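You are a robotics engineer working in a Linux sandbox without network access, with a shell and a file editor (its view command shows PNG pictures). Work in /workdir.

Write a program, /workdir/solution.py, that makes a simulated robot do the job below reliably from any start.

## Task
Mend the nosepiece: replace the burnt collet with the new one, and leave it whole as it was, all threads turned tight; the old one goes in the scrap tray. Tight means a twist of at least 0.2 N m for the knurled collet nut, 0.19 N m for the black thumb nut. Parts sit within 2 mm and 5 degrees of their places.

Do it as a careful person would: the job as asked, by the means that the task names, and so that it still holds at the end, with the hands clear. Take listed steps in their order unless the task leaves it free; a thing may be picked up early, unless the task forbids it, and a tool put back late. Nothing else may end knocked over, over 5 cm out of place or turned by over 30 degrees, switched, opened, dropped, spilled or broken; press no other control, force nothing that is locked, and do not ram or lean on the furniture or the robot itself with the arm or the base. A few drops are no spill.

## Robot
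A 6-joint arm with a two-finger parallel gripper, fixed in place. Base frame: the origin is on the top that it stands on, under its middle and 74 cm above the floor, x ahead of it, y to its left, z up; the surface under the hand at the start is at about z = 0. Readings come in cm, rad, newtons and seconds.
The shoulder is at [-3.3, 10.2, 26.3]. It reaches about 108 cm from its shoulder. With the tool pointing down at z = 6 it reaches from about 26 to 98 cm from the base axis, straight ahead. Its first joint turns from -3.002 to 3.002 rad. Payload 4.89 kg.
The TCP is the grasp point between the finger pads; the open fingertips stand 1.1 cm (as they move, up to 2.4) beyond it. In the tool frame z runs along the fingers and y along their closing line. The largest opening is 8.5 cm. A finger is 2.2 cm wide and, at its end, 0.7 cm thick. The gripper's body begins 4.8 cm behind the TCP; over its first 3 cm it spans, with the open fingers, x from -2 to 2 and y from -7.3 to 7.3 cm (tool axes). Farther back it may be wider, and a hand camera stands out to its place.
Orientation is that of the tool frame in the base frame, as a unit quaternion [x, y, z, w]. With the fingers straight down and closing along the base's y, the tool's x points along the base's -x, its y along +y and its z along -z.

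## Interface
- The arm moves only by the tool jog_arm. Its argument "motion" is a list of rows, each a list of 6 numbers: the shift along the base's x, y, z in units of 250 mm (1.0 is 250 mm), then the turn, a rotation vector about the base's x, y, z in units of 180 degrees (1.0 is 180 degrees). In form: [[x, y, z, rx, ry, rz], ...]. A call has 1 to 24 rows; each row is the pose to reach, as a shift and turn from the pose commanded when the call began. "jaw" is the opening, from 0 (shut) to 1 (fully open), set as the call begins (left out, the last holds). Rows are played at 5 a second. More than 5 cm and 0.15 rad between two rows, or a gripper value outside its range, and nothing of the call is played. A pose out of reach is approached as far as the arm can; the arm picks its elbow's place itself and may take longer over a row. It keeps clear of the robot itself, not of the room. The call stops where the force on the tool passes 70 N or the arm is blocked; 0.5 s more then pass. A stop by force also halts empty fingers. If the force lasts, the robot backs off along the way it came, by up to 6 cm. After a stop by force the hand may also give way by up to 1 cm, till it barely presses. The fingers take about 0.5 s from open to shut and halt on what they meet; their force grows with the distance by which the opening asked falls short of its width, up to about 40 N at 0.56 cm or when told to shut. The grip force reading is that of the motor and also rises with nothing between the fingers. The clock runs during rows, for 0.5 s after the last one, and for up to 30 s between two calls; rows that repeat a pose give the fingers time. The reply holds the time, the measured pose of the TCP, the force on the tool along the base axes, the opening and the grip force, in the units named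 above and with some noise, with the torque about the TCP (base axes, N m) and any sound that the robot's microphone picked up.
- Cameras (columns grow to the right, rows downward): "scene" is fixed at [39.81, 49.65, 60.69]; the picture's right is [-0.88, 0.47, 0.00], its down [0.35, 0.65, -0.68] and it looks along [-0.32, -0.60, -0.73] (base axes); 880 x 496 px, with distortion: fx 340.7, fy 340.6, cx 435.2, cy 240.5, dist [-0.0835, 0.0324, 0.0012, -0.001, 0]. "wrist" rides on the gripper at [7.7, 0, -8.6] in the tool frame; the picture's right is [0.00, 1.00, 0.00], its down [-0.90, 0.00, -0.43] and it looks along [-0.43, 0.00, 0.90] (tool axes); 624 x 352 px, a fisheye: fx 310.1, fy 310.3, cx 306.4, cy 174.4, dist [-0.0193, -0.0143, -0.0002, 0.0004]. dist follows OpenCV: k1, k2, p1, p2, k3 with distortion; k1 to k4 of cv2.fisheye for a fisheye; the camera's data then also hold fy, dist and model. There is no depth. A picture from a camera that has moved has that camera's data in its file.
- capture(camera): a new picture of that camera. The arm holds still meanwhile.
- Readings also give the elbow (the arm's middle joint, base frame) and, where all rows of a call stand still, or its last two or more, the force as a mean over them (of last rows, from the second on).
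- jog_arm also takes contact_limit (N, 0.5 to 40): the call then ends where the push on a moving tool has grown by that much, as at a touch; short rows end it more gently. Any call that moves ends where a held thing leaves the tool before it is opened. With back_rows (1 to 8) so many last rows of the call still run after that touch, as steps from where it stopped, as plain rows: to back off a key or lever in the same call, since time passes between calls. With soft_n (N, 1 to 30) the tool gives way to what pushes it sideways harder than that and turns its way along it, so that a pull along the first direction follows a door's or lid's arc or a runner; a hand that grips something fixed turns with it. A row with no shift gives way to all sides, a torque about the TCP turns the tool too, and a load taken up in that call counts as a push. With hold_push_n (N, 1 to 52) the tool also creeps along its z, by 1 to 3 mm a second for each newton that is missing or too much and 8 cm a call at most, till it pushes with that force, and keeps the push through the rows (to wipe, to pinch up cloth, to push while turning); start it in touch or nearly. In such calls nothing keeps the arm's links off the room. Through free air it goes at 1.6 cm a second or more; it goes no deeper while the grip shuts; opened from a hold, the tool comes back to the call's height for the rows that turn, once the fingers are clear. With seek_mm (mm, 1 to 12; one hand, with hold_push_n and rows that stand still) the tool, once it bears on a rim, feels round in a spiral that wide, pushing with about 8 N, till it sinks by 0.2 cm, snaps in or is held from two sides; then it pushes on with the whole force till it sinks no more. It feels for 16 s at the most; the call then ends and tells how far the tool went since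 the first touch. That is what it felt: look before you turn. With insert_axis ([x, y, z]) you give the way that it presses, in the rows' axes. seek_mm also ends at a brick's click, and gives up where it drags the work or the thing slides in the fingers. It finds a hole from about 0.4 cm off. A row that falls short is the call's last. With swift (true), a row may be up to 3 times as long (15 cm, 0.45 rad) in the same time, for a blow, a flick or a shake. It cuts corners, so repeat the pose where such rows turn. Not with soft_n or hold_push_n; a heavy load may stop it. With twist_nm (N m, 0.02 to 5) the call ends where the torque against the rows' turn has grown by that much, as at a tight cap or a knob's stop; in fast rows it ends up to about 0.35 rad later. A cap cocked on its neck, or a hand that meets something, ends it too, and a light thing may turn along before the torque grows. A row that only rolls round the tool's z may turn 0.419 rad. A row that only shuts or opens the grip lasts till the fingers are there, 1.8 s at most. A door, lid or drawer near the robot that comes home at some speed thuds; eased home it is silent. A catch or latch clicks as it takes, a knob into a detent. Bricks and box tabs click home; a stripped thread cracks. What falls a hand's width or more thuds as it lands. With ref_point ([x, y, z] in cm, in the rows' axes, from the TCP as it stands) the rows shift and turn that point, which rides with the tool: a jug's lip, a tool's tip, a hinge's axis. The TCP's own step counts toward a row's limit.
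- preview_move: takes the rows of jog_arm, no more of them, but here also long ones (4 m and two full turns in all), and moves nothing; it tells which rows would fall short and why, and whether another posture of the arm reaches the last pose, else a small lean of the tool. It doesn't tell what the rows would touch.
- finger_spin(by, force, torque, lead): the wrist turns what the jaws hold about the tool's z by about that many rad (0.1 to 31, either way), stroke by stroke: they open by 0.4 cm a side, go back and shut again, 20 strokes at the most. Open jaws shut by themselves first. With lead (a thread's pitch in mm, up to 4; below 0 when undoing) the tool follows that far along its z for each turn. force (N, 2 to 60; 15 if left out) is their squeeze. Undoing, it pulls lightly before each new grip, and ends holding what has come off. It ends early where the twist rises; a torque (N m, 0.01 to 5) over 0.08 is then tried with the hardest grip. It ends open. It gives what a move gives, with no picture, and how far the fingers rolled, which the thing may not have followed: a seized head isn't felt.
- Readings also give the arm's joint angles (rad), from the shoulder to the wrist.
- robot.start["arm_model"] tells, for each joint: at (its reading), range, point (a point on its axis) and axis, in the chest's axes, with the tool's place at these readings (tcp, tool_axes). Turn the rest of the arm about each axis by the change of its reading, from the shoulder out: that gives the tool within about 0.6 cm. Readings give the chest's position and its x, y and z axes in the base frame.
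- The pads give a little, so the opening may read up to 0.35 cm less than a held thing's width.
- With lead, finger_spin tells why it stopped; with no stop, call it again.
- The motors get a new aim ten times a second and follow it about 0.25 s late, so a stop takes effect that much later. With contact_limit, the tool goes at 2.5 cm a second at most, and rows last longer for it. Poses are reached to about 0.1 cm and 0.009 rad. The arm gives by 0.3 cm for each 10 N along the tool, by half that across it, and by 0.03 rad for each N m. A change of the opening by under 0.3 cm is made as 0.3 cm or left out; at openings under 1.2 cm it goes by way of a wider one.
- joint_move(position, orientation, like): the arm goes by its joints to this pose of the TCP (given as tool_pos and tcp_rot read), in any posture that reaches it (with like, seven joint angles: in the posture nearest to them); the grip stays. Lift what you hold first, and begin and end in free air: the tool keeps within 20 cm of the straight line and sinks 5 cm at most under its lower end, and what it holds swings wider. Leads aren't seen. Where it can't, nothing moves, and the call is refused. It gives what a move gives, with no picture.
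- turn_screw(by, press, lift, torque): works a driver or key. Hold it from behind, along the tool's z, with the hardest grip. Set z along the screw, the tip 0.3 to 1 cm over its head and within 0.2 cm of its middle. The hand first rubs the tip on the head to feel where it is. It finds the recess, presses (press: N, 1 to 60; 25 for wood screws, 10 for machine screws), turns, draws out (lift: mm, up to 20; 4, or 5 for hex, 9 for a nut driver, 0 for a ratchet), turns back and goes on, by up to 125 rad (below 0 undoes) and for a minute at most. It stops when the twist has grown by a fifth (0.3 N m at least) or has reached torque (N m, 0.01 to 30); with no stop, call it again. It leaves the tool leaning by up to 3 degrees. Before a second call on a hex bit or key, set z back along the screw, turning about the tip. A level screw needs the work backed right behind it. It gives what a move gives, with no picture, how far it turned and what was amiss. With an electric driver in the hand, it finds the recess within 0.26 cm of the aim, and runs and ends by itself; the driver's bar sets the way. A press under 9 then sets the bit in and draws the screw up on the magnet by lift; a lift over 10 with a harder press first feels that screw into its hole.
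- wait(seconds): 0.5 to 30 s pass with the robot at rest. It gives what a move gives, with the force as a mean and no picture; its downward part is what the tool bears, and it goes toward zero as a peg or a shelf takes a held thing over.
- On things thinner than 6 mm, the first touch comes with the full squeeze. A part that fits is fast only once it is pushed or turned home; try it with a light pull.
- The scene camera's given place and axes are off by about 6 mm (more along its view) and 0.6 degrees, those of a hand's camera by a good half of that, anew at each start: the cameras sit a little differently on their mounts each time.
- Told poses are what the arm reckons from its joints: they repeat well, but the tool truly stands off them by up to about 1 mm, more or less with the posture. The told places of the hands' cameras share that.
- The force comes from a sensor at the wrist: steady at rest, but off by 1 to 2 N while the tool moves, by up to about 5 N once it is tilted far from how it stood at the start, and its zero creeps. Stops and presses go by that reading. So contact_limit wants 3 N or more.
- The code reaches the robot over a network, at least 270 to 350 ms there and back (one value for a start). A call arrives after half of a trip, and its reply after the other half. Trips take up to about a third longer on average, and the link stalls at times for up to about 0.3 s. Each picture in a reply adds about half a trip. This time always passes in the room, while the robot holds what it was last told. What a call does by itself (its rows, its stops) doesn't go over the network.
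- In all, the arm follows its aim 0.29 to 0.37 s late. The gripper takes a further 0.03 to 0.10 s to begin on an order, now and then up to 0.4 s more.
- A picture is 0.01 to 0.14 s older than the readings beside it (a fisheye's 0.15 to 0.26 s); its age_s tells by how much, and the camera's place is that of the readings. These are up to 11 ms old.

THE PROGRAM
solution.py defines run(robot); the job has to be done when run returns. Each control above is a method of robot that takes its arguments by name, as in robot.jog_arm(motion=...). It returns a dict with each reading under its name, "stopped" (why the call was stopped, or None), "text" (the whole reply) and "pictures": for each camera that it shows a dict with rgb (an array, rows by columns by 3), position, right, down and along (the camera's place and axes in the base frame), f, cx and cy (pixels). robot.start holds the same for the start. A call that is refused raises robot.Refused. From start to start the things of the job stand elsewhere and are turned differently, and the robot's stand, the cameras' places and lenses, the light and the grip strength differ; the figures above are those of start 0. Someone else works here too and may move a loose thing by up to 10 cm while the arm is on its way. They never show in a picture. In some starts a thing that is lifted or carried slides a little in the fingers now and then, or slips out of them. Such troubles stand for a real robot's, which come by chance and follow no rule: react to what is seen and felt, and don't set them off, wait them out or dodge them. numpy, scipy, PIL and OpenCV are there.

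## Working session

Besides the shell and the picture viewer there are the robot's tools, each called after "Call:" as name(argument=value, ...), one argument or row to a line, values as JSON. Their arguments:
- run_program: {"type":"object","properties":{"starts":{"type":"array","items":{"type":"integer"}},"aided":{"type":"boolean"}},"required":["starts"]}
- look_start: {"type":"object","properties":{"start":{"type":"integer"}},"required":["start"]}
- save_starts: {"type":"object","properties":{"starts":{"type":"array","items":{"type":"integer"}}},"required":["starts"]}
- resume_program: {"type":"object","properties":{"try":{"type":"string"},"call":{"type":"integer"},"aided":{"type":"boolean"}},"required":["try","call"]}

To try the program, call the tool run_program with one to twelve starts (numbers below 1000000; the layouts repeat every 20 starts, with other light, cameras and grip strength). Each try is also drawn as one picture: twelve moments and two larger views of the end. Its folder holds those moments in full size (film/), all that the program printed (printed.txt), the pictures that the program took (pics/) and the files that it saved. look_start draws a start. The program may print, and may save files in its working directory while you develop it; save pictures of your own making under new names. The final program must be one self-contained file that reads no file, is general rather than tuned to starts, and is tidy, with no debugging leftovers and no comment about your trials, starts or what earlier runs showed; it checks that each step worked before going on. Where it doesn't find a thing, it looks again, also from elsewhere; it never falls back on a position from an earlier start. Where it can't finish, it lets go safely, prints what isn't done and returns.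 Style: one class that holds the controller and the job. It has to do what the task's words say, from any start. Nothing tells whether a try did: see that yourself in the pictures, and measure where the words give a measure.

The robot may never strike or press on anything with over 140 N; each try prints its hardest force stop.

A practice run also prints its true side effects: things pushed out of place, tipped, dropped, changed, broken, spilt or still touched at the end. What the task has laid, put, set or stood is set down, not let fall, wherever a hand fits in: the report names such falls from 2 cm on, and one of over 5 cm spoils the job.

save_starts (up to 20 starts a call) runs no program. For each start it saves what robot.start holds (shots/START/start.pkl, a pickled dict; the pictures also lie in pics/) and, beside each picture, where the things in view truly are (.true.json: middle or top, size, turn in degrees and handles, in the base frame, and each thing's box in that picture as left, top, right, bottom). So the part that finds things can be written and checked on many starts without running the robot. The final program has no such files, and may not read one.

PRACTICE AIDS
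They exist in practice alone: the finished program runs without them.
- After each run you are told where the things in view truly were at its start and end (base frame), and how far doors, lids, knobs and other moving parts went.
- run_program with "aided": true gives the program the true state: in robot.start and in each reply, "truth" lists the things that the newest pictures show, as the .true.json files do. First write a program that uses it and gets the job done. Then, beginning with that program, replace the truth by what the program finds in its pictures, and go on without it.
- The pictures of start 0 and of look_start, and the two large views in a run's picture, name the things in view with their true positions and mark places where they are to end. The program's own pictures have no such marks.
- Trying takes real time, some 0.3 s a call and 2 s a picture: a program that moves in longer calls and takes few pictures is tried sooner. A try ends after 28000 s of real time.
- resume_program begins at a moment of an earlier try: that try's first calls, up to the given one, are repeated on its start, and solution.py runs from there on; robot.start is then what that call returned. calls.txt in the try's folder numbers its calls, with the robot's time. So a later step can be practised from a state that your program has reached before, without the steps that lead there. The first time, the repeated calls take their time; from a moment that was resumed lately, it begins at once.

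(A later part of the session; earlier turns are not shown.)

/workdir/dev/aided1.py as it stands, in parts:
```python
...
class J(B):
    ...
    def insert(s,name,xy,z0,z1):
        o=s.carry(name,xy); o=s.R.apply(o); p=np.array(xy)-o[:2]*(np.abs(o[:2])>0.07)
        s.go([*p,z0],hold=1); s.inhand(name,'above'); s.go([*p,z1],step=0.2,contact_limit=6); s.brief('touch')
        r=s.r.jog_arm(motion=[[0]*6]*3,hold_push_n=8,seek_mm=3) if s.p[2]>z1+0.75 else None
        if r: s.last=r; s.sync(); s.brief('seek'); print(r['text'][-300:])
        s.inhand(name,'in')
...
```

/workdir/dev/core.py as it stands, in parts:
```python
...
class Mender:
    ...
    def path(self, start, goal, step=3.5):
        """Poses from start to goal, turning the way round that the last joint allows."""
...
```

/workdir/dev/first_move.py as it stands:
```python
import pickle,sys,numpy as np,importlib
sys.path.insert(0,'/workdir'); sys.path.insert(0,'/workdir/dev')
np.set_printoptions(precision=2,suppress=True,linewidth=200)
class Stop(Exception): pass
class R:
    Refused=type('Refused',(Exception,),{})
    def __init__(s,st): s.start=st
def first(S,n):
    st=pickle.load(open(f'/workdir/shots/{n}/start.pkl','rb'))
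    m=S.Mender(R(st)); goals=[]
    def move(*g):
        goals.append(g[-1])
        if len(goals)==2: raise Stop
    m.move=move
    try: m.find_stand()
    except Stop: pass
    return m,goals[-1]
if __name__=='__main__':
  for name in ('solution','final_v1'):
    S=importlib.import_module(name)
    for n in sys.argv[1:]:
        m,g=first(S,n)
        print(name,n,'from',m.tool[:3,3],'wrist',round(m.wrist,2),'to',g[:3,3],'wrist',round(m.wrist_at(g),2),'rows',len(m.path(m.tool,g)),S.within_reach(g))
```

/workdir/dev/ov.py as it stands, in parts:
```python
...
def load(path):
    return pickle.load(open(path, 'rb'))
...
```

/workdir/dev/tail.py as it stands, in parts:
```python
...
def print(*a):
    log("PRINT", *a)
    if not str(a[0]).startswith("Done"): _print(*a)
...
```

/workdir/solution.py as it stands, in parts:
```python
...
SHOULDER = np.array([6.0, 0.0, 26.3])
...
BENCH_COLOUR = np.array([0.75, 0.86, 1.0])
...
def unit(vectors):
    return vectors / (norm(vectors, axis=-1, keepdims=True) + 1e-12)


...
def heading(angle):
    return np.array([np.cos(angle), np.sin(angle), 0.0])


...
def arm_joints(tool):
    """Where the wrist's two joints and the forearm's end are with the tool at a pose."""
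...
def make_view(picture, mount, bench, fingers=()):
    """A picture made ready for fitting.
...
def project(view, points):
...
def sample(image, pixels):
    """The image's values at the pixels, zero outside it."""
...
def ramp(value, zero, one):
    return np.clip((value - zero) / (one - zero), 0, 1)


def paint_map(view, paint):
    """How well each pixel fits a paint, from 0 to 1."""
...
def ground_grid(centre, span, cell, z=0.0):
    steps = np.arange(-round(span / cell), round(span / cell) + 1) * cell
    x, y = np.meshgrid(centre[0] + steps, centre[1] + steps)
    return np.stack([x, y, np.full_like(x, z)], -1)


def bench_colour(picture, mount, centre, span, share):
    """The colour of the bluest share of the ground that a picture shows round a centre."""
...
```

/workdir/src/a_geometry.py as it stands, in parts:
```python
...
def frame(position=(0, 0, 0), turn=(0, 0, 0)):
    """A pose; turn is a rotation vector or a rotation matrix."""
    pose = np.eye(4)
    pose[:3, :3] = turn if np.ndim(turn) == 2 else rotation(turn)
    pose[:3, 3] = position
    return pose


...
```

View /workdir/runs/044_start1021/film.png

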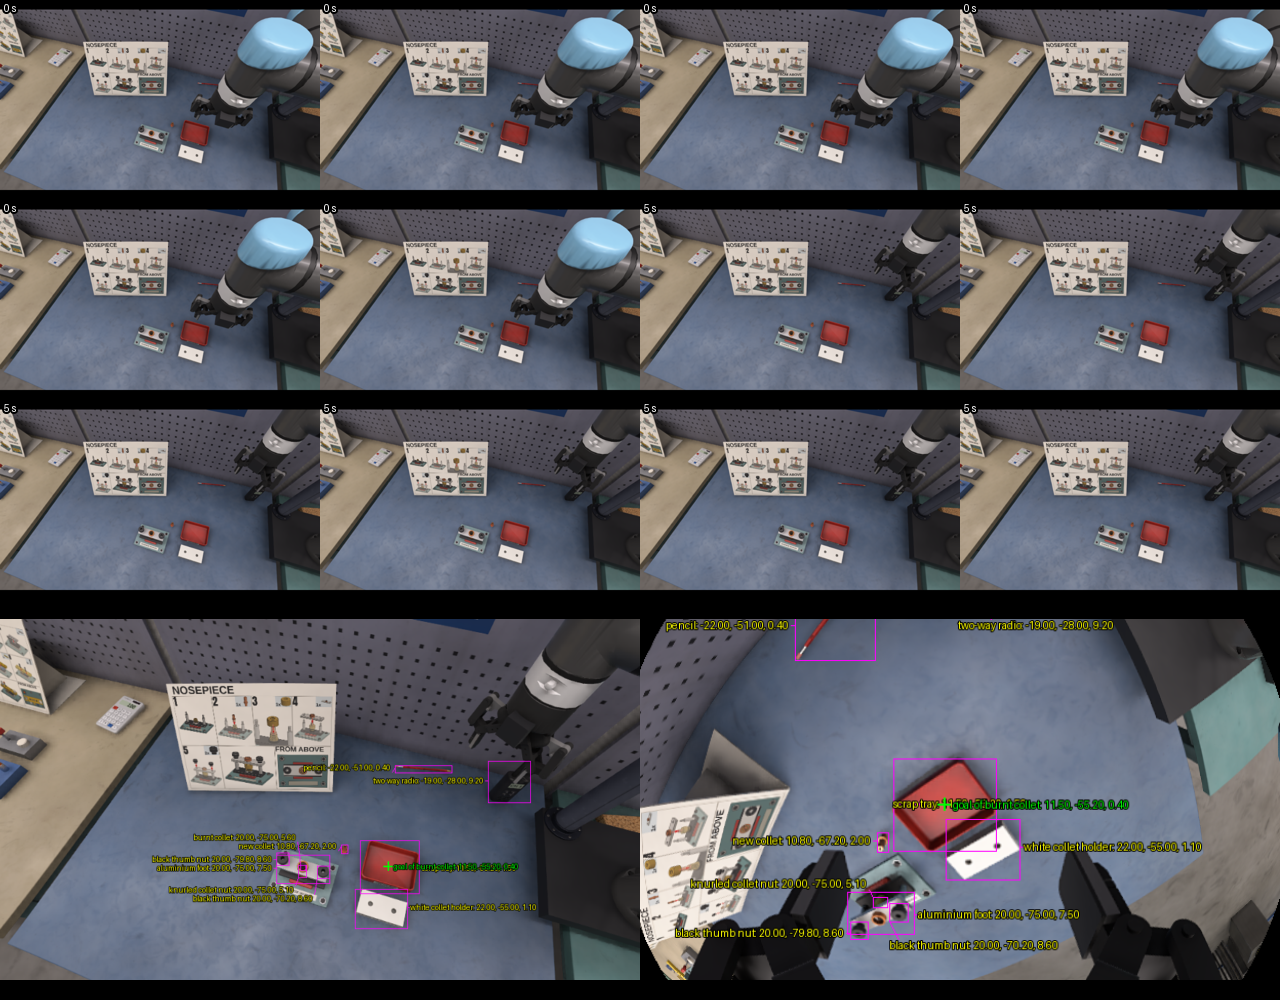

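```bash
cd /workdir && sed -n 1,96p src/b_vision.py && cat > dev/first_guess.py <<'EOF'
import sys,glob,json,pickle,numpy as np,importlib
sys.path.insert(0,'/workdir'); sys.path.insert(0,'/workdir/dev')
import first_move as F
S=importlib.import_module(sys.argv[1])
PL={}
def truth(n):
    for cam in ('scene','wrist'):
        t=json.load(open(f'/workdir/shots/{n}/pics/000_{cam}.true.json'))
        t=t if isinstance(t,list) else t.get('things',t)
        for x in t:
            if x['name'] in('aluminium foot','knurled collet nut','burnt collet'): return np.array(x['middle'][:2])
ns=sorted(int(p.split('/')[-1]) for p in glob.glob('/workdir/shots/*'))
for n in ns:
    t=truth(n)
    if t is not None: PL[n%20]=t
if __name__=='__main__':
  print({k:PL[k].round().tolist() for k in sorted(PL)})
  errs=[]
  for n in ns:
    m,g=F.first(S,n)
    e=np.linalg.norm((g@S.frame([-4,0,0]))[:2,3]-PL[n%20]); errs.append(e)
    if e>8: print(n,n%20,'goal',g[:2,3],'true',PL[n%20],'err',round(e),'seen' if truth(n) is not None else 'unseen')
  print(len(errs),np.percentile(errs,[50,90,95,99]))
EOF
time python3 dev/first_guess.py solution
```

```text
# ---------------------------------------------------------------- vision

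def make_view(picture, mount, bench, fingers=()):
    """A picture made ready for fitting.

    mount corrects the camera's told pose, bench is the bench's colour in this camera,
    and fingers are blocks of points that stand in the way.
    """
    left, _, right = np.linalg.svd(np.c_[picture["right"], picture["down"], picture["along"]])
    rgb = picture["rgb"].astype(np.float32)
    view = SimpleNamespace(
        pose=frame(picture["position"], left @ right) @ mount, fisheye=picture["model"] == "fisheye",
        focal=np.array([picture["f"], picture["fy"]]), centre=np.array([picture["cx"], picture["cy"]]),
        dist=picture["dist"], image=cv2.GaussianBlur(np.sqrt(rgb / 255 + 0.02), (0, 0), 0.6),
        paints={}, glare=ramp(rgb.max(2), 200, 235),
        colour=(cv2.GaussianBlur(rgb, (0, 0), 0.8) + 8) * np.float32(BENCH_COLOUR / bench))
    clear = np.ones(rgb.shape[:2], np.float32)
    if view.fisheye:
        rows, columns = np.indices(clear.shape)
        clear[np.hypot(columns - view.centre[0], rows - view.centre[1]) > 0.49 * clear.shape[1]] = 0
    for points in fingers:
        cv2.fillConvexPoly(clear, cv2.convexHull(project(view, points).round().astype(np.int32)), 0)
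    view.clear = cv2.erode(clear, np.ones((5, 5)), borderValue=0)
    return view


def project(view, points):
    local = (points - view.pose[:3, 3]) @ view.pose[:3, :3]
    k = view.dist
    if view.fisheye:
        off = np.hypot(local[..., 0], local[..., 1]) + 1e-12
        angle = np.arctan2(off, local[..., 2])
        a2 = np.minimum(angle, 1.3) ** 2
        flat = local[..., :2] * (angle * (1 + a2 * (k[0] + a2 * (k[1] + a2 * (k[2] + a2 * k[3])))) / off)[..., None]
    else:
        flat = local[..., :2] / np.maximum(local[..., 2:], 1e-3)
        x, y = flat[..., 0], flat[..., 1]
        r2 = np.minimum(x * x + y * y, 4.0)
        gain = 1 + r2 * (k[0] + r2 * (k[1] + r2 * k[4])) + 2 * k[2] * y + 2 * k[3] * x
        flat = np.stack([x * gain + k[3] * r2, y * gain + k[2] * r2], -1)
    return flat * view.focal + view.centre


def sample(image, pixels):
    """The image's values at the pixels, zero outside it."""
    if pixels.size == 0:
        return np.zeros(pixels.shape[:-1] + image.shape[2:])
    flat = np.clip(pixels, -9, 9999).reshape(-1, pixels.shape[-2], 2).astype(np.float32)
    values = cv2.remap(image, flat, None, cv2.INTER_LINEAR, borderMode=cv2.BORDER_CONSTANT)
    return values.reshape(pixels.shape[:-1] + image.shape[2:])


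def ramp(value, zero, one):
    return np.clip((value - zero) / (one - zero), 0, 1)


def paint_map(view, paint):
    """How well each pixel fits a paint, from 0 to 1."""
    if paint not in view.paints:
        red, green, blue = np.log(view.colour).transpose(2, 0, 1)
        saturation, light = np.hypot(red - green, green - blue), view.colour.max(2)
        if paint in HUES:
            hue, tolerance, least = HUES[paint]
            off = np.degrees(abs(wrapped(np.arctan2(green - blue, red - green) - np.radians(hue))))
            match = ramp(off, 1.3 * tolerance, 0.7 * tolerance) * ramp(saturation, 0.7 * least, 1.3 * least)
            if paint in ("copper", "brass"):
                match = np.maximum(match, view.glare * cv2.dilate(match, np.ones((9, 9))))
        elif paint == "burnt":
            match = ramp(light, 0.45, 0.3)
        elif paint == "white":
            match = ramp(light, 1.2, 1.5)
        elif paint == "black":
            match = np.maximum(ramp(saturation, 0.15, 0.1) * ramp(light, 0.9, 0.7), ramp(light, 0.3, 0.2))
        else:
            match = (1 - sum(paint_map(view, other) for other in ("bench", "teal", "red"))).clip(0)
        view.paints[paint] = (match * view.clear).astype(np.float32)
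    return view.paints[paint]


def ground_grid(centre, span, cell, z=0.0):
    steps = np.arange(-round(span / cell), round(span / cell) + 1) * cell
    x, y = np.meshgrid(centre[0] + steps, centre[1] + steps)
    return np.stack([x, y, np.full_like(x, z)], -1)


def bench_colour(picture, mount, centre, span, share):
    """The colour of the bluest share of the ground that a picture shows round a centre."""
    view = make_view(picture, mount, BENCH_COLOUR)
    colours = sample(view.colour, project(view, ground_grid(centre, span, span / 60))).reshape(-1, 3)
    colours = colours[colours.min(1) > 45]
    if len(colours) < 50:
        return BENCH_COLOUR * 150
    blueness = colours[:, 2] / colours[:, 0]
    return np.median(colours[blueness >= np.quantile(blueness, 1 - share)], 0)

Traceback (most recent call last):
  File "/workdir/dev/first_guess.py", line 14, in <module>
    t=truth(n)
  File "/workdir/dev/first_guess.py", line 11, in truth
    if x['name'] in('aluminium foot','knurled collet nut','burnt collet'): return np.array(x['middle'][:2])
                                                                                           ~^^^^^^^^^^
KeyError: 'middle'

real	0m0.685s
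user	0m0.763s
sys	0m0.054s
```

```bash
cd /workdir && head -c 900 shots/1012/pics/000_scene.true.json; echo; sed -n 1,40p dev/ov.py
```

```text
{"time_s": 0.0, "things": [{"name": "new collet", "centre": [31.6, -78.2, 2.0], "size": [1.7, 1.7, 4.0], "yaw": -111.0, "tilt": 0, "foot_top_z": [0.0, 4.0], "box": [245, 468, 262, 481]}, {"name": "aluminium foot", "centre": [20.0, -75.0, 7.5], "size": [12.0, 3.4, 1.9], "yaw": 90.0, "tilt": 0, "foot_top_z": [6.6, 8.5], "box": [254, 382, 332, 428]}, {"name": "knurled collet nut", "centre": [20.0, -75.0, 5.1], "size": [3.0, 3.0, 1.8], "yaw": 90.0, "tilt": 0, "foot_top_z": [4.2, 6.0]}, {"name": "black thumb nut", "centre": [20.0, -79.8, 8.6], "size": [2.6, 2.6, 2.2], "yaw": 90.0, "tilt": 0, "foot_top_z": [7.5, 9.7], "box": [253, 385, 271, 403]}, {"name": "black thumb nut", "centre": [20.0, -70.2, 8.6], "size": [2.6, 2.6, 2.2], "yaw": 90.0, "tilt": 0, "foot_top_z": [7.5, 9.7], "box": [307, 403, 325, 422]}, {"name": "burnt collet", "centre": [20.0, -75.0, 5.6], "size": [1.7, 1.7, 4.0], "yaw": 
"""overlay helper for s###.pkl shots"""
import sys, pickle, glob, numpy as np, cv2
sys.path.insert(0, '/workdir/dev')
from core import *
import core
def load(path):
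    return pickle.load(open(path, 'rb'))
def view_of(s, mount=None, bench=None):
    fingers = [moved(s['tool'], p) for p in finger_blocks(s['width'])]
    b = s['bench'] if bench is None else bench
    return make_view(s['pic'], s['mount'] if mount is None else mount, BENCH_COLOUR*150 if b is None else b, fingers)
def crop(s, v, things, centre, half=60, scale=5, dots=True):
    c = project(v, np.array([centre], float))[0].round().astype(int)
    img = cv2.copyMakeBorder(s['pic']['rgb'][..., ::-1], 400, 400, 400, 400, cv2.BORDER_CONSTANT)
    c = np.clip(c, -300, 900)
    x0, y0 = c[0] - half, min(c[1], 650) - half
    im = cv2.resize(img[y0+400:y0+400+2*half, x0+400:x0+400+2*half], None, fx=scale, fy=scale, interpolation=cv2.INTER_CUBIC)
    if dots:
        for k, (shape, pose) in enumerate(things):
            _, px, n = visible_edges(v, shape, pose)
            if len(px) == 0: continue
            off, tr = edge_search(v, px, n, 1.5)
            for p, o, t in zip(px, off, tr):
                q = ((p - [x0, y0] + 0.5) * scale).astype(int)
                good = t * np.exp(-(o/1.1)**2) > 0.4
                cv2.circle(im, tuple(q.tolist()), 1, (0, 255, 0) if good else (255, 0, 255), -1)
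    return im
def tile(ims, cols):
    h, w = ims[0].shape[:2]
    ims = [cv2.resize(i, (w, h)) for i in ims]
    while len(ims) % cols: ims.append(np.zeros_like(ims[0]))
    return np.vstack([np.hstack(ims[i:i+cols]) for i in range(0, len(ims), cols)])
class FakeRobot:
    Refused = type('Refused', (Exception,), {})
    def __init__(self, s):
        self.start = dict(tool_pos=s['tool'][:3, 3], tcp_rot=Rotation.from_matrix(s['tool'][:3, :3]).as_quat(), gripper_width=s['width'])
        self.start['joint angles'] = [0]*7
def mender_of(s, run=None):
    m = Mender(FakeRobot(s)); m.mount, m.bench, m.stand = s['mount'], s['bench'], s['stand']; m.map_centre = m.stand[:3, 3].copy()
    t = s['tool']; o = (t[:3, 3] - 24*t[:3, 2])*[1, 1, 0]
```

```bash
cd /workdir && sed -i "s/x\['middle'\]/x['centre']/" dev/first_guess.py && time python3 dev/first_guess.py solution
```

```text
{0: [75.0, 10.0], 1: [20.0, -75.0], 2: [80.0, -5.0], 3: [75.0, 5.0], 4: [75.0, -5.0], 5: [75.0, -5.0], 6: [75.0, 0.0], 7: [75.0, 10.0], 8: [75.0, -10.0], 9: [75.0, 0.0], 10: [75.0, 0.0], 11: [75.0, 0.0], 12: [20.0, -75.0], 13: [80.0, -5.0], 14: [75.0, 0.0], 15: [75.0, 10.0], 16: [75.0, 5.0], 17: [20.0, -75.0], 18: [75.0, 0.0], 19: [75.0, 10.0]}
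112 12 goal [-30.22  18.13] true [ 20. -75.] err 110 seen
117 17 goal [ -1.35 -83.68] true [ 19.9 -75. ] err 23 seen
221 1 goal [ -5.3  -82.76] true [ 20. -75.] err 27 seen
232 12 goal [27.79 -8.66] true [ 20. -75.] err 64 seen
304 4 goal [ 83.79 -30.61] true [75. -5.] err 30 seen
321 1 goal [ -8.61 -78.25] true [ 20. -75.] err 31 seen
332 12 goal [-77.1  -8.4] true [ 20. -75.] err 121 seen
381 1 goal [ 19.96 -61.  ] true [ 20. -75.] err 10 seen
1012 12 goal [-28.76   8.66] true [ 20. -75.] err 100 seen
1021 1 goal [-77.04  -4.41] true [ 20. -75.] err 123 seen
184 [  2.     3.61   9.46 111.62]
real	0m49.295s
user	0m43.094s
sys	0m5.679s
```

```bash
cd /workdir && cat > dev/guess_viz.py <<'EOF'
import sys,pickle,numpy as np,cv2
sys.path.insert(0,'/workdir')
import solution as S
ims=[]
for n in sys.argv[2:]:
    st=pickle.load(open(f'/workdir/shots/{n}/start.pkl','rb')); p=st['pictures']['scene']
    b=S.bench_colour(p,np.eye(4),np.zeros(3),100,0.2)
    v=S.make_view(p,np.eye(4),b)
    pm=np.dstack([S.paint_map(v,k) for k in('bench','teal','red')])
    grid=S.ground_grid(np.zeros(3),100,1.0,0.8)
    top=S.sample(p['rgb'],S.project(v,grid))[::-1,:,::-1]
    a=p['rgb'][...,::-1].copy(); cv2.putText(a,f'{n} {b.round()}',(5,30),0,1,(0,255,255),2)
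    row=np.hstack([cv2.resize(a,(480,270)),cv2.resize((pm*255).astype(np.uint8),(480,270)),cv2.resize(top,(270,270))])
    ims.append(row)
cv2.imwrite(sys.argv[1],np.vstack(ims))
EOF
python3 dev/guess_viz.py viz/g1.png 112 232 332 1021 304; python3 dev/guess_viz.py viz/g2.png 117 221 321 381 1012
```

```text
(no output)
```

View /workdir/viz/g1.png

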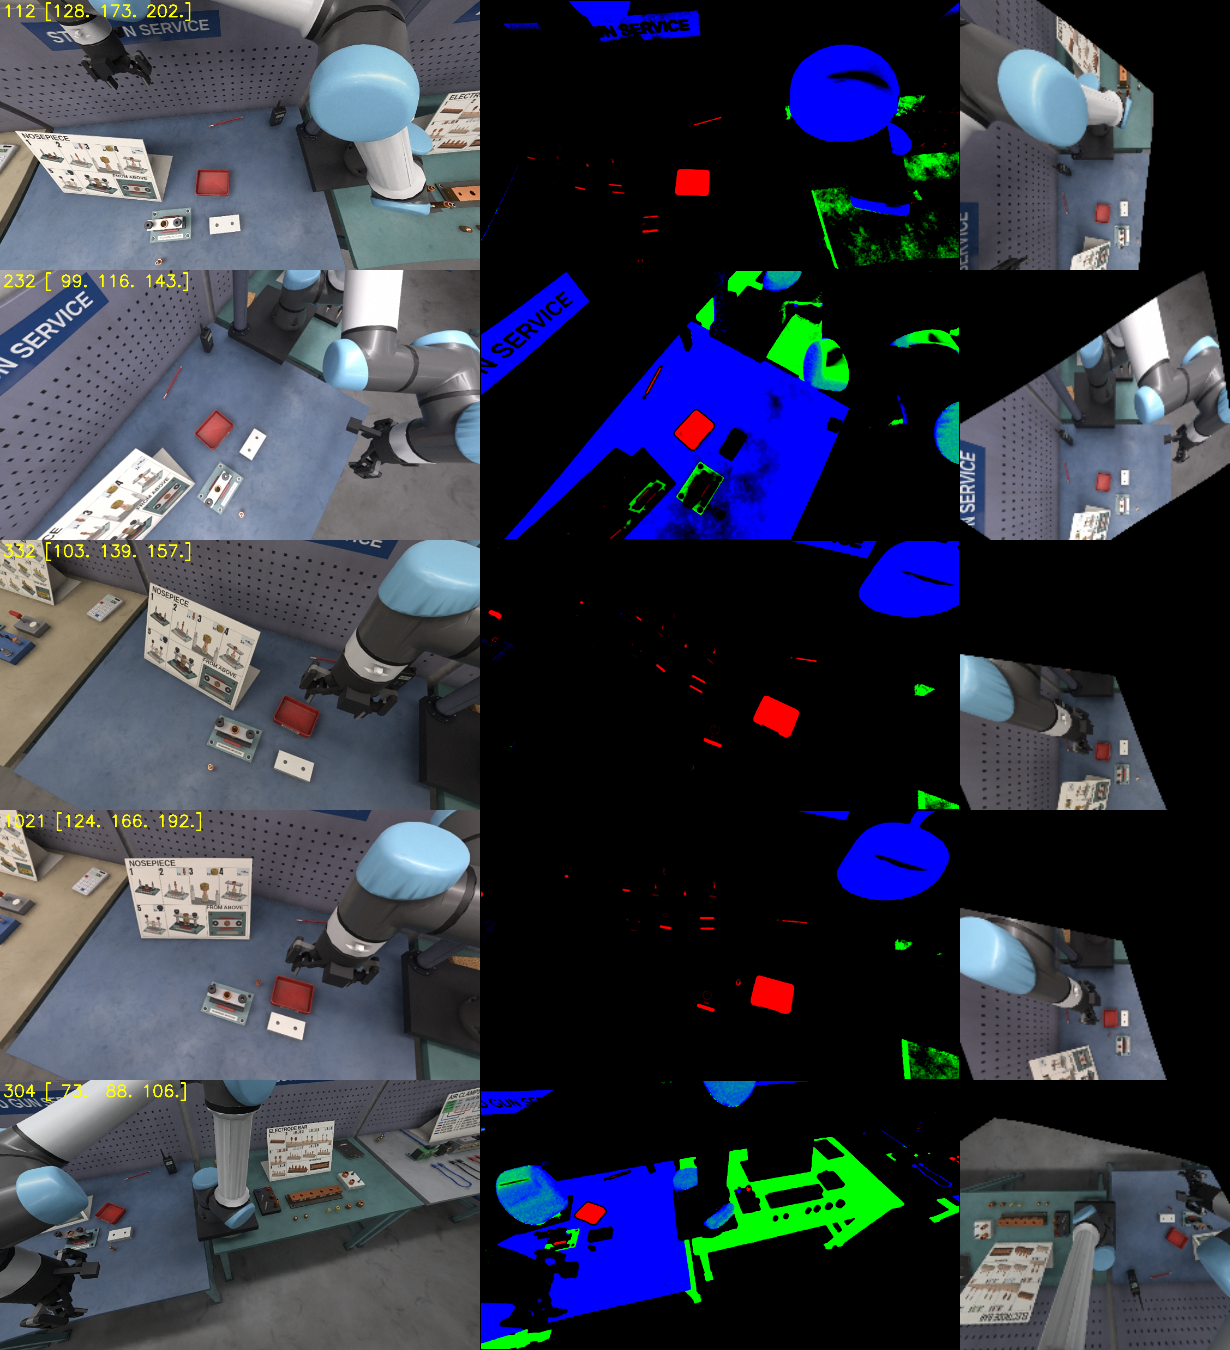

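View /workdir/viz/g2.png

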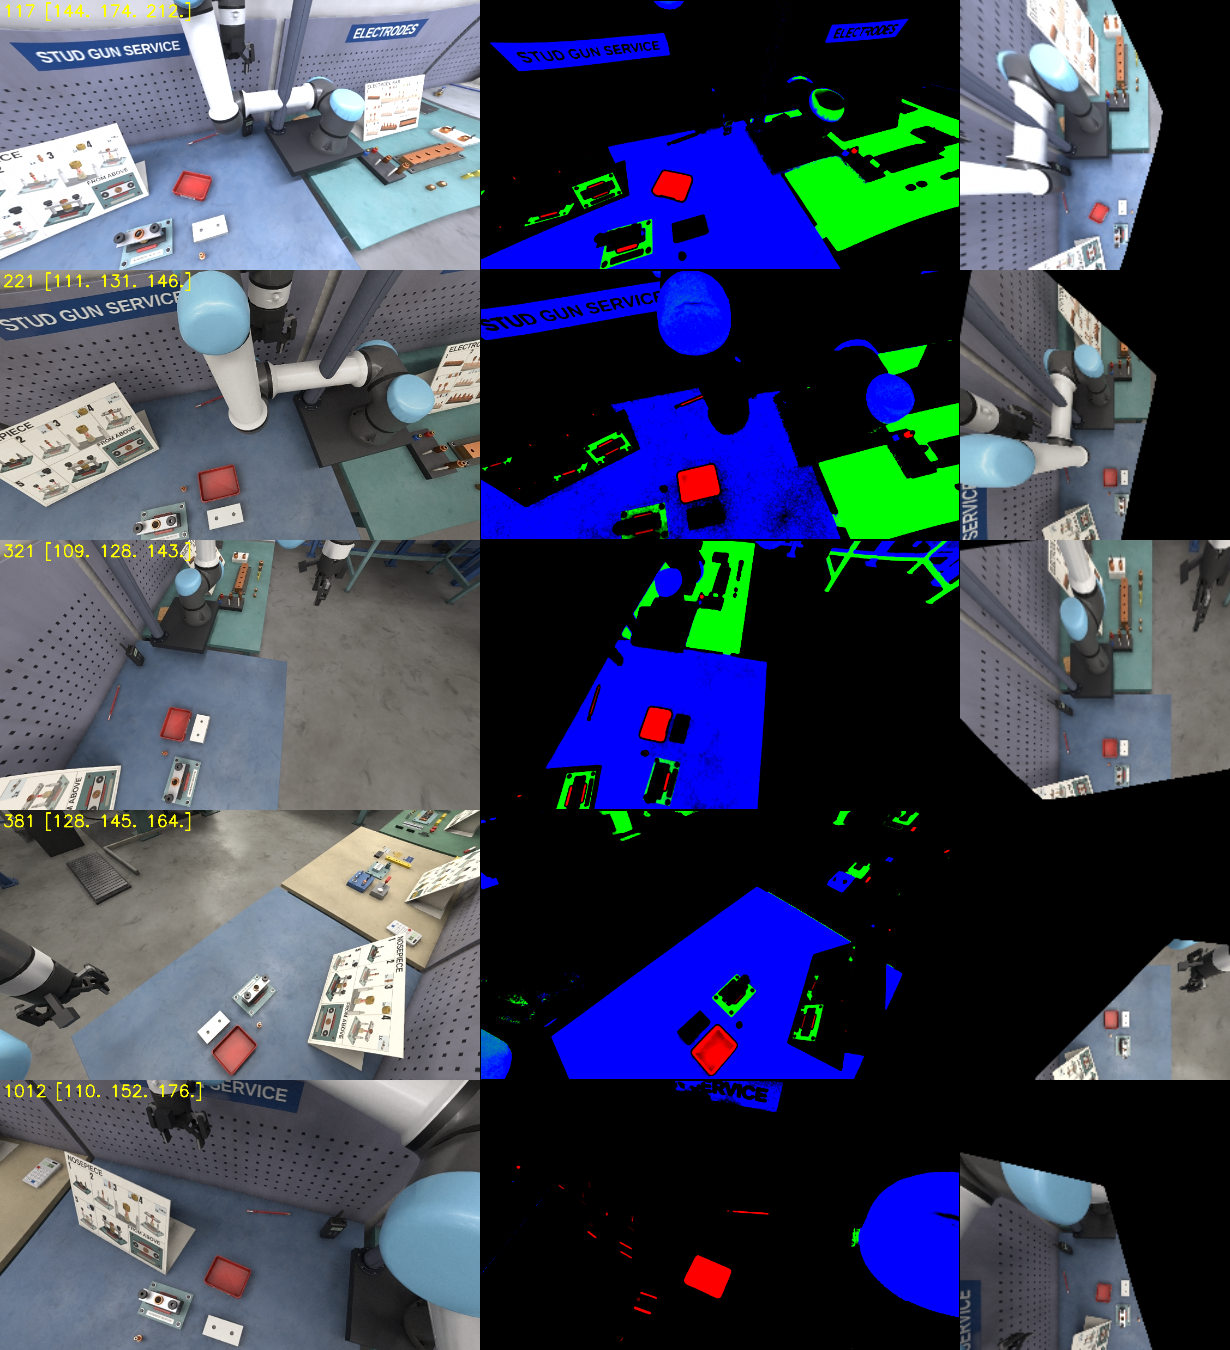

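Call:
save_starts(
  starts=[2001,2012,2017,2021,2032,2037,2041,2052,2057,2061,2072,2077,2081,2092,2097,2101,2112,2117,2121,2132],
)

```text
shots/2001: start.pkl, pics/000_scene.true.json, pics/000_wrist.true.json
shots/2012: start.pkl, pics/000_scene.true.json, pics/000_wrist.true.json
shots/2017: start.pkl, pics/000_scene.true.json, pics/000_wrist.true.json
shots/2021: start.pkl, pics/000_scene.true.json, pics/000_wrist.true.json
shots/2032: start.pkl, pics/000_scene.true.json, pics/000_wrist.true.json
shots/2037: start.pkl, pics/000_scene.true.json, pics/000_wrist.true.json
shots/2041: start.pkl, pics/000_scene.true.json, pics/000_wrist.true.json
shots/2052: start.pkl, pics/000_scene.true.json, pics/000_wrist.true.json
shots/2057: start.pkl, pics/000_scene.true.json, pics/000_wrist.true.json
shots/2061: start.pkl, pics/000_scene.true.json, pics/000_wrist.true.json
shots/2072: start.pkl, pics/000_scene.true.json, pics/000_wrist.true.json
shots/2077: start.pkl, pics/000_scene.true.json, pics/000_wrist.true.json
shots/2081: start.pkl, pics/000_scene.true.json, pics/000_wrist.true.json
shots/2092: start.pkl, pics/000_scene.true.json, pics/000_wrist.true.json
shots/2097: start.pkl, pics/000_scene.true.json, pics/000_wrist.true.json
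shots/2101: start.pkl, pics/000_scene.true.json, pics/000_wrist.true.json
shots/2112: start.pkl, pics/000_scene.true.json, pics/000_wrist.true.json
shots/2117: start.pkl, pics/000_scene.true.json, pics/000_wrist.true.json
shots/2121: start.pkl, pics/000_scene.true.json, pics/000_wrist.true.json
shots/2132: start.pkl, pics/000_scene.true.json, pics/000_wrist.true.json
```

Call:
save_starts(
  starts=[2137,2141,2152,2157,2161,2172,2177,2181,2192,2197,2201,2212,2217,2221,2232,2237,2241,2252,2257,2261],
)

```text
shots/2137: start.pkl, pics/000_scene.true.json, pics/000_wrist.true.json
shots/2141: start.pkl, pics/000_scene.true.json, pics/000_wrist.true.json
shots/2152: start.pkl, pics/000_scene.true.json, pics/000_wrist.true.json
shots/2157: start.pkl, pics/000_scene.true.json, pics/000_wrist.true.json
shots/2161: start.pkl, pics/000_scene.true.json, pics/000_wrist.true.json
shots/2172: start.pkl, pics/000_scene.true.json, pics/000_wrist.true.json
shots/2177: start.pkl, pics/000_scene.true.json, pics/000_wrist.true.json
shots/2181: start.pkl, pics/000_scene.true.json, pics/000_wrist.true.json
shots/2192: start.pkl, pics/000_scene.true.json, pics/000_wrist.true.json
shots/2197: start.pkl, pics/000_scene.true.json, pics/000_wrist.true.json
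shots/2201: start.pkl, pics/000_scene.true.json, pics/000_wrist.true.json
shots/2212: start.pkl, pics/000_scene.true.json, pics/000_wrist.true.json
shots/2217: start.pkl, pics/000_scene.true.json, pics/000_wrist.true.json
shots/2221: start.pkl, pics/000_scene.true.json, pics/000_wrist.true.json
shots/2232: start.pkl, pics/000_scene.true.json, pics/000_wrist.true.json
shots/2237: start.pkl, pics/000_scene.true.json, pics/000_wrist.true.json
shots/2241: start.pkl, pics/000_scene.true.json, pics/000_wrist.true.json
shots/2252: start.pkl, pics/000_scene.true.json, pics/000_wrist.true.json
shots/2257: start.pkl, pics/000_scene.true.json, pics/000_wrist.true.json
shots/2261: start.pkl, pics/000_scene.true.json, pics/000_wrist.true.json
```

Call:
save_starts(
  starts=[2002,2013,2022,2033,2042,2053,2062,2073,2082,2093,2102,2113,2122,2133,2142,2153,2162,2173,2182,2193],
)

```text
start 2002: the simulator could not run this start; take another
shots/2013: start.pkl, pics/000_scene.true.json, pics/000_wrist.true.json
shots/2022: start.pkl, pics/000_scene.true.json, pics/000_wrist.true.json
shots/2033: start.pkl, pics/000_scene.true.json, pics/000_wrist.true.json
shots/2042: start.pkl, pics/000_scene.true.json, pics/000_wrist.true.json
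shots/2053: start.pkl, pics/000_scene.true.json, pics/000_wrist.true.json
shots/2062: start.pkl, pics/000_scene.true.json, pics/000_wrist.true.json
shots/2073: start.pkl, pics/000_scene.true.json, pics/000_wrist.true.json
shots/2082: start.pkl, pics/000_scene.true.json, pics/000_wrist.true.json
shots/2093: start.pkl, pics/000_scene.true.json, pics/000_wrist.true.json
shots/2102: start.pkl, pics/000_scene.true.json, pics/000_wrist.true.json
shots/2113: start.pkl, pics/000_scene.true.json, pics/000_wrist.true.json
shots/2122: start.pkl, pics/000_scene.true.json, pics/000_wrist.true.json
shots/2133: start.pkl, pics/000_scene.true.json, pics/000_wrist.true.json
shots/2142: start.pkl, pics/000_scene.true.json, pics/000_wrist.true.json
shots/2153: start.pkl, pics/000_scene.true.json, pics/000_wrist.true.json
shots/2162: start.pkl, pics/000_scene.true.json, pics/000_wrist.true.json
shots/2173: start.pkl, pics/000_scene.true.json, pics/000_wrist.true.json
shots/2182: start.pkl, pics/000_scene.true.json, pics/000_wrist.true.json
shots/2193: start.pkl, pics/000_scene.true.json, pics/000_wrist.true.json
```

```bash
cd /workdir && ls -d runs/*start32 runs/*start132 runs/*start221 runs/*start117 2>/dev/null; for d in runs/*start32 runs/*start132 runs/*start221 runs/*start117; do [ -d $d ] && { echo "== $d"; head -c 1500 $d/printed.txt; echo; head -c 600 $d/log.txt 2>/dev/null; }; done; cat dev/x_probe.py | head -60
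```

```text
runs/023_start117
runs/025_start117
runs/025_start32
runs/030_start117
runs/030_start132
runs/030_start221
runs/030_start32
runs/031_start117
runs/032_start117
runs/036_start117
== runs/025_start32
[0, 0, 4] None [-11.  -37.2  42.1] [ 1.48 -1.54  0.    1.38 -0.16  1.57  1.48] [1.0, 0.0, -0.3] ["joints allow a turn about the tool's z of: [1.571, -4.538]"]
[4, 0, 0] None [-10.9 -37.2  42.2] [ 1.48 -1.54  0.    1.38 -0.16  1.57  1.48] [0.9, -0.3, -0.2] ["out of reach, approached as far as the arm can: row 1 (row 1: the arm would meet the robot's body; short by 3.9 cm and 0.0 rad)", "joints allow a turn about the tool's z of: [1.571, -4.538]"]
[0, -4, 0] None [-10.9 -38.   42.1] [ 1.48 -1.54  0.    1.36 -0.18  1.57  1.48] [0.3, 0.1, 0.2] ["out of reach, approached as far as the arm can: row 1 (row 1: the arm would meet the robot's body; short by 3.1 cm and 0.0 rad)", "joints allow a turn about the tool's z of: [1.571, -4.538]"]
would fall short: row 1 (row 1: the arm would meet the robot's body; short by 42.4 cm and 0.0 rad; another posture of the arm reaches the last pose)
refused it found no way there; nothing moved

== runs/030_start32
key 148
('jm', [10, 45, 45]) the arm was blocked (upper arm on something outside); the commanded pose is now the measured one [-16.1 -30.4  41.4] [ 1.31 -1.57  0.    1.5  -0.06  1.56  1.37] [ -6. -41.  26.] [-0.1, 0.4, -0.2] 

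== runs/030_start132
key 144
[-5, 0, 4] None [-17.2 -36.8  42.2] [ 1.32 -1.53  0.    1.3  -0.23  1.57  1.32] [ -5. -41.  28.] [-0.7, 1.4, -0.4] 
[0, 0, 10] None [-17.2 -36.9  52.2] [ 1.32 -1.27  0.    0.99 -0.28  1.57  1.32] [ -5. -39.  39.] [-1.1, 0.8, -0.5] 
('jm', [10, 45, 45]) the arm was blocked (upper arm on something outside); the commanded pose is now the measured one [-17.9 -35.5  52.4] [ 1.3  -1.27  0.    1.01 -0.26  1.57  1.32] [ -6. -39.  39.] [-0.3, 0.3, 0.2] 

== runs/030_start221
key 146
[0, 0, 22] None [-11.6 -37.1  60.2] [ 1.46 -1.06  0.    0.76 -0.3   1.57  1.46] [  1. -37.  47.] [0.0, 0.0, -0.3] 
[1.4, 12, 0] None [-10.8 -30.   60.2] [ 1.46 -1.11  0.    1.01 -0.09  1.57  1.46] [  1. -38.  45.] [0.1, -0.4, 0.0] SHORT
[1.4, 12, 0] None [-10.8 -30.   60.2] [ 1.46 -1.11  0.    1.01 -0.09  1.57  1.46] [  1. -38.  45.] [0.2, -0.2, -0.4] SHORT
[1.4, 12, 0] None [-10.8 -30.   60.2] [ 1.46 -1.11  0.    1.01 -0.09  1.57  1.46] [  1. -38.  45.] [0.7, -0.2, -0.6] SHORT
[1.4, 12, 0] None [-10.8 -30.   60.2] [ 1.46 -1.11  0.    1.01 -0.09  1.57  1.46] [  1. -38.  45.] [0.4, -0.6, -0.4] SHORT
[1.4, 12, 0] None [-10.8 -30.   60.2] [ 1.46 -1.11  0.    1.01 -0.09  1.57  1.46] [  1. -38.  45.] [0.1, -0.2, -0.1] SHORT
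[1.4, 12, 0] None [-10.8 -30.   60.2] [ 1.46 -1.11  0.    1.01 -0.09  1.57  1.46] [  1. -38.  45.] [0.3, -0.2, -0.5] SHORT

== runs/023_start117

t   18 s006   sight scrap tray 0.25 at [14.32 14.75  1.48] tilt 0 err [ 0.49 -1.83  1.1 ] true tilt None n12 5.2s
t   42 s011 survey 63s stand [ 19.65 -75.06   0.02] yaw 89.92 [19.9, -75.0, 7.5] mount [ 0.03 -0.11  0.53] [-0.03 -0.32 -0.16]
== runs/025_start117
[0, 0, 4] None [-12.8 -36.6  42.2] [ 1.43 -1.54  0.    1.37 -0.17  1.57  1.43] [-0.1, 0.2, -0.4] ["joints allow a turn about the tool's z of: [1.571, -4.363]"]
[4, 0, 0] None [-12.7 -36.6  42.2] [ 1.43 -1.54  0.    1.37 -0.16  1.57  1.43] [-0.1, 0.1, -0.4] ["out of reach, approached as far as the arm can: row 1 (row 1: the arm would meet the robot's body; short by 3.9 cm and 0.0 rad)", "joints allow a turn about the tool's z of: [1.571, -4.363]"]
[0, -4, 0] None [-12.7 -37.   42.2] [ 1.43 -1.54  0.    1.36 -0.18  1.57  1.43] [-0.1, 0.3, -0.3] ["out of reach, approached as far as the arm can: row 1 (row 1: the arm would meet the robot's body; short by 3.5 cm and 0.0 rad)", "joints allow a turn about the tool's z of: [1.571, -4.363]"]
would fall short: row 1 (row 1: the arm would meet the robot's body; short by 42.4 cm and 0.0 rad; another posture of the arm reaches the last pose)
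refused it found no way there; nothing moved

== runs/030_start117
key 143
[0, 0, 12] None [-12.8 -36.6  50.2] [ 1.43 -1.34  0.    1.15 -0.19  1.57  1.43] [ -1. -41.  36.] [-0.1, 0.5, -0.3] 
[0, 0, 12] None [-12.9 -36.6  62.3] [ 1.43 -0.99  0.    0.64 -0.35  1.57  1.43] [  0. -35.  50.] [-0.1, 0.0, -0.4] 
('jm', [10, 45, 45]) the arm was blocked (upper arm on something outside); the commanded pose is now the measured one [-16.8 -26.5  64.1] [ 1.25 -1.01  0.    0.78 -0.12  1.57  1.3 ] [ -6. -34.  49.] [0.1, 0.2, -0.6] 

== runs/031_start117

((2, 0, 0), (4, 0, 0), (8, 0, 0), (16, 0, 0)) 
     would fall short: row 1, 2, 3, 4 (row 1: the arm would meet the robot's body; short by 1.9 cm and 0.0 rad; no clear posture reaches the last pose from here; it does with the tool turned by [0.0, 0.262, 0.0] rad about the base axes)
((0, 0, 10), (2, 0, 10), (4, 0, 10), (8, 0, 10), (16, 0, 10), (30, 0, 10)) 
     would fall short: row 2, 3, 4, 5, 6 (row 2: the arm would meet the robot's body; short by 1.9 cm and 0.0 rad; another posture of the arm reaches the last pose)
((0, 0, 24), (2, 0, 24), (4, 0, 24), (8, 0, 24), (16, 0, 24), (30, 0, 24)) == runs/032_start117

(0, -0.6)  every row is in reach
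(0, 0.6) [ 1.45 -1.63  0.    1.46 -0.17  1.57  1.43] (row 1: the arm would meet the robot's body; short by 0.9 cm and 0.017 rad; another posture of the arm reaches the last pose)
(1, -0.6) [ 1.43 -1.68  0.    1.46 -0.17  1.57  1.43] (row 2: joint 2 at its end (1 is at the shoulder); short by 0.8 cm and 0.017 rad; no clear posture reaches the last pose from here)
(1, 0.6) [ 1.43 -1.31  0.    1.46 -0.17  1.57  1.43] (row 13: the arm would meet the robot's body; short by 1.0 cm and 0.017 rad; no clear posture reaches the last pose from here)
(3, -0.6)  every row i== runs/036_start117
Stopped: the arm stands bent over backwards, with no safe way round the robot's post. Not done: take the left thumb nut off; take the right thumb nut off; take the foot off; take the collet nut off; put the burnt collet in the scrap tray; put the new collet in; screw the collet nut on; put the foot on; screw the left thumb nut on; screw the right thumb nut on; see that the burnt collet is still in the tray.

PRINT Stopped: the arm stands bent over backwards, with no safe way round the robot's post. Not done: take the left thumb nut off; take the right thumb nut off; take the foot off; take the collet nut off; put the burnt collet in the scrap tray; put the new collet in; screw the collet nut on; put the foot on; screw the left thumb nut on; screw the right thumb nut on; see that the burnt collet is still in the tray.
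def run(robot):
    m = Dev(robot); A = robot.start["arm_model"]; q0 = np.array(A["at"])
    def fk(q):
        T = np.eye(4)
        for p, a, d in zip(A["point"], A["axis"], np.array(q) - q0):
            T = T @ frame(p) @ frame(turn=np.array(a) * d) @ frame(-np.array(p))
        return frame([0, 0, 26.3]) @ T @ frame(A["tcp"], np.array(A["tool_axes"]).T)
    def pv(tag, *qs, n=8):
        qs = [q0, *[np.array(q) for q in qs]]; k = 24 // (len(qs) - 1)
        path = [a + (b - a) * s for a, b in zip(qs, qs[1:]) for s in np.arange(1, k + 1) / k]; T0 = fk(q0)
        rows = [[*((T[:3, 3] - T0[:3, 3]) / 25), *(Rotation.from_matrix(T[:3, :3] @ T0[:3, :3].T).as_rotvec() / np.pi)] for T in map(fk, path)]
        try: t = robot.preview_move(motion=rows)["text"].replace("\n", " | ")
        except robot.Refused as e: t = "refused " + str(e)
        import re; f = re.search(r"row (\d+)", t)
        log(tag, path[int(f.group(1)) - 1] if f else "", t[t.find("("):][:150] if f else t[:100])
    for j in (0, 1, 3, 4, 5, 6):
        for d in (-0.6, 0.6):
            q = q0.copy(); q[j] += d; pv((j, d), q)
    for q1 in (1.42, 1.38, 1.33, 1.2, 1.0, 0.7):
        for q3, q4, q5 in ((0.3, -0.5, 1.57), (0.3, 1.5, 1.57), (0.8, 1.5, 1.57), (1.4, 2.0, 1.57)):
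            pv(("up", q1, q3, q4), [q1, -1.3, 0, q3, q4, q5, 1.43], [q1, 0.2, 0, q3, q4, q5, 1.43])
```

```bash
cd /workdir && grep -n "bench_colour\|stand_evidence\|arm_joints" src/*.py dev/x_*.py dev/tail.py && cat > dev/ev_try.py <<'EOF'
import sys,glob,json,pickle,numpy as np,cv2
sys.path.insert(0,'/workdir')
from solution import *
from itertools import pairwise
PL={0:(75,10),1:(20,-75),2:(80,-5),3:(75,5),4:(75,-5),5:(75,-5),6:(75,0),7:(75,10),8:(75,-10),9:(75,0),10:(75,0),11:(75,0),12:(20,-75),13:(80,-5),14:(75,0),15:(75,10),16:(75,5),17:(20,-75),18:(75,0),19:(75,10)}
def behind_arm(st,eye,points,R=11):
    tool=frame(st["tool_pos"], Rotation.from_quat(st["tcp_rot"]).as_matrix())
    left=13.8*heading(st['joint angles'][0]+np.pi/2); e=np.array(st['elbow'])
    joints=[SHOULDER*[1,1,0],SHOULDER,SHOULDER+left,e+left,e,*arm_joints(tool)[::-1],tool[:3,3]]
    spine=np.vstack([np.linspace(a,b,8) for a,b in pairwise(joints)])-eye
    along=(unit(points-eye)@spine.T).clip(0)
    return ((spine**2).sum(1)-along**2).min(-1)<R*R
def bc(picture,points,share):
    view = make_view(picture, np.eye(4), BENCH_COLOUR)
    colours = sample(view.colour, project(view, points)).reshape(-1, 3)
    colours = colours[colours.min(1) > 45]
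    if len(colours) < 50: return BENCH_COLOUR * 150
    b = colours[:, 2] / colours[:, 0]
    return np.median(colours[b >= np.quantile(b, 1 - share)], 0)
def ring(a): return (cv2.blur(a,(31,31))*31**2-cv2.blur(a,(19,19))*19**2)/(31**2-19**2)
def ev(view,grid,free,k):
    px=project(view,grid)
    teal,red,bench=(sample(paint_map(view,p),px)*free for p in('teal','red','bench'))
    seen=sample(view.clear,px)*free
    around=ring(bench)/(ring(seen)*k+1-k)
    plate=cv2.blur(teal,(13,13)).clip(0,0.4)*(0.3+ramp(cv2.blur(red,(9,9)),0,0.04))
    return plate*around**2+0.04*cv2.blur(bench,(51,51))
grid=ground_grid(np.zeros(3),100,1.0,0.8); ringm=abs(norm(grid[...,:2],axis=2)-65)<33
if __name__=='__main__':
  res={}
  for n in sorted(int(p.split('/')[-1]) for p in glob.glob('/workdir/shots/*') if glob.glob(p+'/start.pkl')):
    st=pickle.load(open(f'/workdir/shots/{n}/start.pkl','rb')); p=st['pictures']['scene']
    d=norm(grid[...,:2]-PL[n%20],axis=2)
    free=~behind_arm(st,np.array(p['position']),grid)
    for share,mask in ((0.2,free),(0.2,free&ringm),(0.1,free&ringm)):
      b=bc(p,grid[mask],share); v=make_view(p,np.eye(4),b)
      for k in (0,0.85):
        e=ev(v,grid,free,k)*ringm
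        res.setdefault((share,mask is free,k),[]).append((n,d.flat[e.argmax()],e[d<8].max()/e[d>40].max(),e[d<8].max()))
  for k,r in res.items():
    r=np.array(r); print(k,len(r),'bad',[(int(a),int(b)) for a,b in r[r[:,1]>8][:,:2]],'margin',np.percentile(r[:,2],[0,2,10,50]).round(2))
EOF
time python3 dev/ev_try.py
```

```text
src/a_geometry.py:239:def arm_joints(tool):
src/a_geometry.py:249:    return 24 < norm(arm_joints(tool)[2] - SHOULDER) < 80.5
src/a_geometry.py:271:    wrist, knuckle, forearm = arm_joints(tool)
src/b_vision.py:86:def bench_colour(picture, mount, centre, span, share):
src/b_vision.py:223:def stand_evidence(view, grid):
src/c_job.py:97:            outward = np.subtract(*arm_joints(tool)[:2])
src/c_job.py:304:            view = make_view(picture, np.eye(4), bench_colour(picture, np.eye(4), np.zeros(3), 100, 0.2))
src/c_job.py:305:            evidence = np.maximum(evidence, stand_evidence(view, grid))
src/c_job.py:310:            self.bench = bench_colour(shot[0], self.mount, place, 30, 0.7)
src/c_job.py:318:            evidence = np.maximum(evidence, stand_evidence(view, grid))
src/c_job.py:373:        self.bench = np.median([bench_colour(picture, self.mount, self.map_centre, 25, 0.8) for picture, _ in shots], 0)/workdir/dev/ev_try.py:39: RuntimeWarning: invalid value encountered in scalar divide
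  res.setdefault((share,mask is free,k),[]).append((n,d.flat[e.argmax()],e[d<8].max()/e[d>40].max(),e[d<8].max()))
Traceback (most recent call last):
  File "/workdir/dev/ev_try.py", line 36, in <module>
    b=bc(p,grid[mask],share); v=make_view(p,np.eye(4),b)
  File "/workdir/dev/ev_try.py", line 15, in bc
    colours = sample(view.colour, project(view, points)).reshape(-1, 3)
              ~~~~~~^^^^^^^^^^^^^^^^^^^^^^^^^^^^^^^^^^^^
  File "/workdir/solution.py", line 325, in sample
    values = cv2.remap(image, flat, None, cv2.INTER_LINEAR, borderMode=cv2.BORDER_CONSTANT)
cv2.error: OpenCV(4.12.0) /io/opencv/modules/imgproc/src/imgwarp.cpp:1713: error: (-215:Assertion failed) dst.cols < SHRT_MAX && dst.rows < SHRT_MAX && src.cols < SHRT_MAX && src.rows < SHRT_MAX in function 'remap'


real	0m2.865s
user	0m2.668s
sys	0m0.277s
```

```bash
cd /workdir && python3 - <<'EOF'
p='dev/ev_try.py'; s=open(p).read()
s=s.replace("def bc(picture,points,share):","def bc(picture,mask,share):").replace("sample(view.colour, project(view, points)).reshape(-1, 3)","sample(view.colour, project(view, grid))[mask]").replace("bc(p,grid[mask],share)","bc(p,mask,share)")
s=s.replace("    for share,mask in","    if not free[d<8].any(): print(n,'stand masked',free.mean().round(2),end='; ')\n    for share,mask in").replace("e[d<8].max()/e[d>40].max()","e[d<8].max()/(1e-6+e[d>40].max())")
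open(p,'w').write(s)
EOF
time python3 dev/ev_try.py
```

```text
0 stand masked 0.0; 211 stand masked 0.79; 266 stand masked 0.82; 304 stand masked 0.66; 305 stand masked 0.79; 311 stand masked 0.75; 318 stand masked 0.78; 391 stand masked 0.83; (0.2, True, 0) 243 bad [(0, 206), (4, 8), (5, 29), (112, 11), (117, 25), (208, 12), (209, 13), (210, 13), (211, 36), (218, 39), (221, 28), (224, 10), (232, 13), (238, 31), (266, 40), (304, 39), (305, 37), (309, 40), (311, 36), (318, 34), (346, 38), (381, 10), (391, 35), (2021, 11), (2041, 9), (2042, 11), (2112, 11), (2193, 37)] margin [0.   0.39 1.27 6.89]
(0.2, True, 0.85) 243 bad [(0, 206), (208, 10), (210, 13), (211, 36), (218, 10), (221, 28), (224, 10), (232, 13), (238, 12), (266, 40), (304, 39), (305, 37), (311, 36), (318, 34), (346, 13), (381, 10), (391, 43), (2021, 11), (2041, 31), (2112, 11), (2193, 63), (2252, 23)] margin [0.   0.42 1.63 7.28]
(0.2, False, 0) 243 bad [(0, 206), (4, 8), (5, 29), (112, 11), (117, 25), (208, 42), (209, 13), (210, 13), (211, 36), (218, 39), (221, 28), (224, 10), (232, 13), (238, 31), (266, 40), (304, 39), (305, 37), (309, 40), (311, 36), (318, 34), (346, 38), (381, 10), (391, 35), (2021, 11), (2041, 9), (2042, 11), (2112, 11), (2193, 37)] margin [0.   0.39 1.54 6.87]
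(0.2, False, 0.85) 243 bad [(0, 206), (208, 10), (210, 13), (211, 36), (218, 10), (221, 28), (224, 10), (232, 13), (238, 13), (266, 40), (304, 39), (305, 37), (311, 36), (318, 34), (346, 13), (381, 10), (391, 43), (2021, 11), (2041, 31), (2112, 11), (2193, 63)] margin [0.   0.42 1.77 7.2 ]
(0.1, False, 0) 243 bad [(0, 206), (4, 8), (5, 28), (7, 11), (112, 11), (208, 42), (209, 13), (210, 13), (211, 36), (218, 40), (221, 95), (224, 11), (232, 13), (238, 31), (266, 40), (304, 39), (305, 37), (309, 40), (311, 36), (318, 34), (346, 38), (381, 10), (391, 35), (2021, 11), (2041, 10), (2042, 11), (2112, 12), (2193, 37)] margin [0.   0.38 1.21 6.22]
(0.1, False, 0.85) 243 bad [(0, 206), (112, 11), (208, 10), (210, 13), (211, 36), (218, 10), (221, 95), (224, 10), (232, 13), (238, 13), (266, 40), (304, 39), (305, 37), (311, 36), (318, 34), (346, 13), (381, 10), (391, 43), (2021, 11), (2041, 31), (2112, 12), (2193, 63)] margin [0.   0.38 1.48 6.48]
real	3m5.697s
user	2m59.017s
sys	0m6.453s
```

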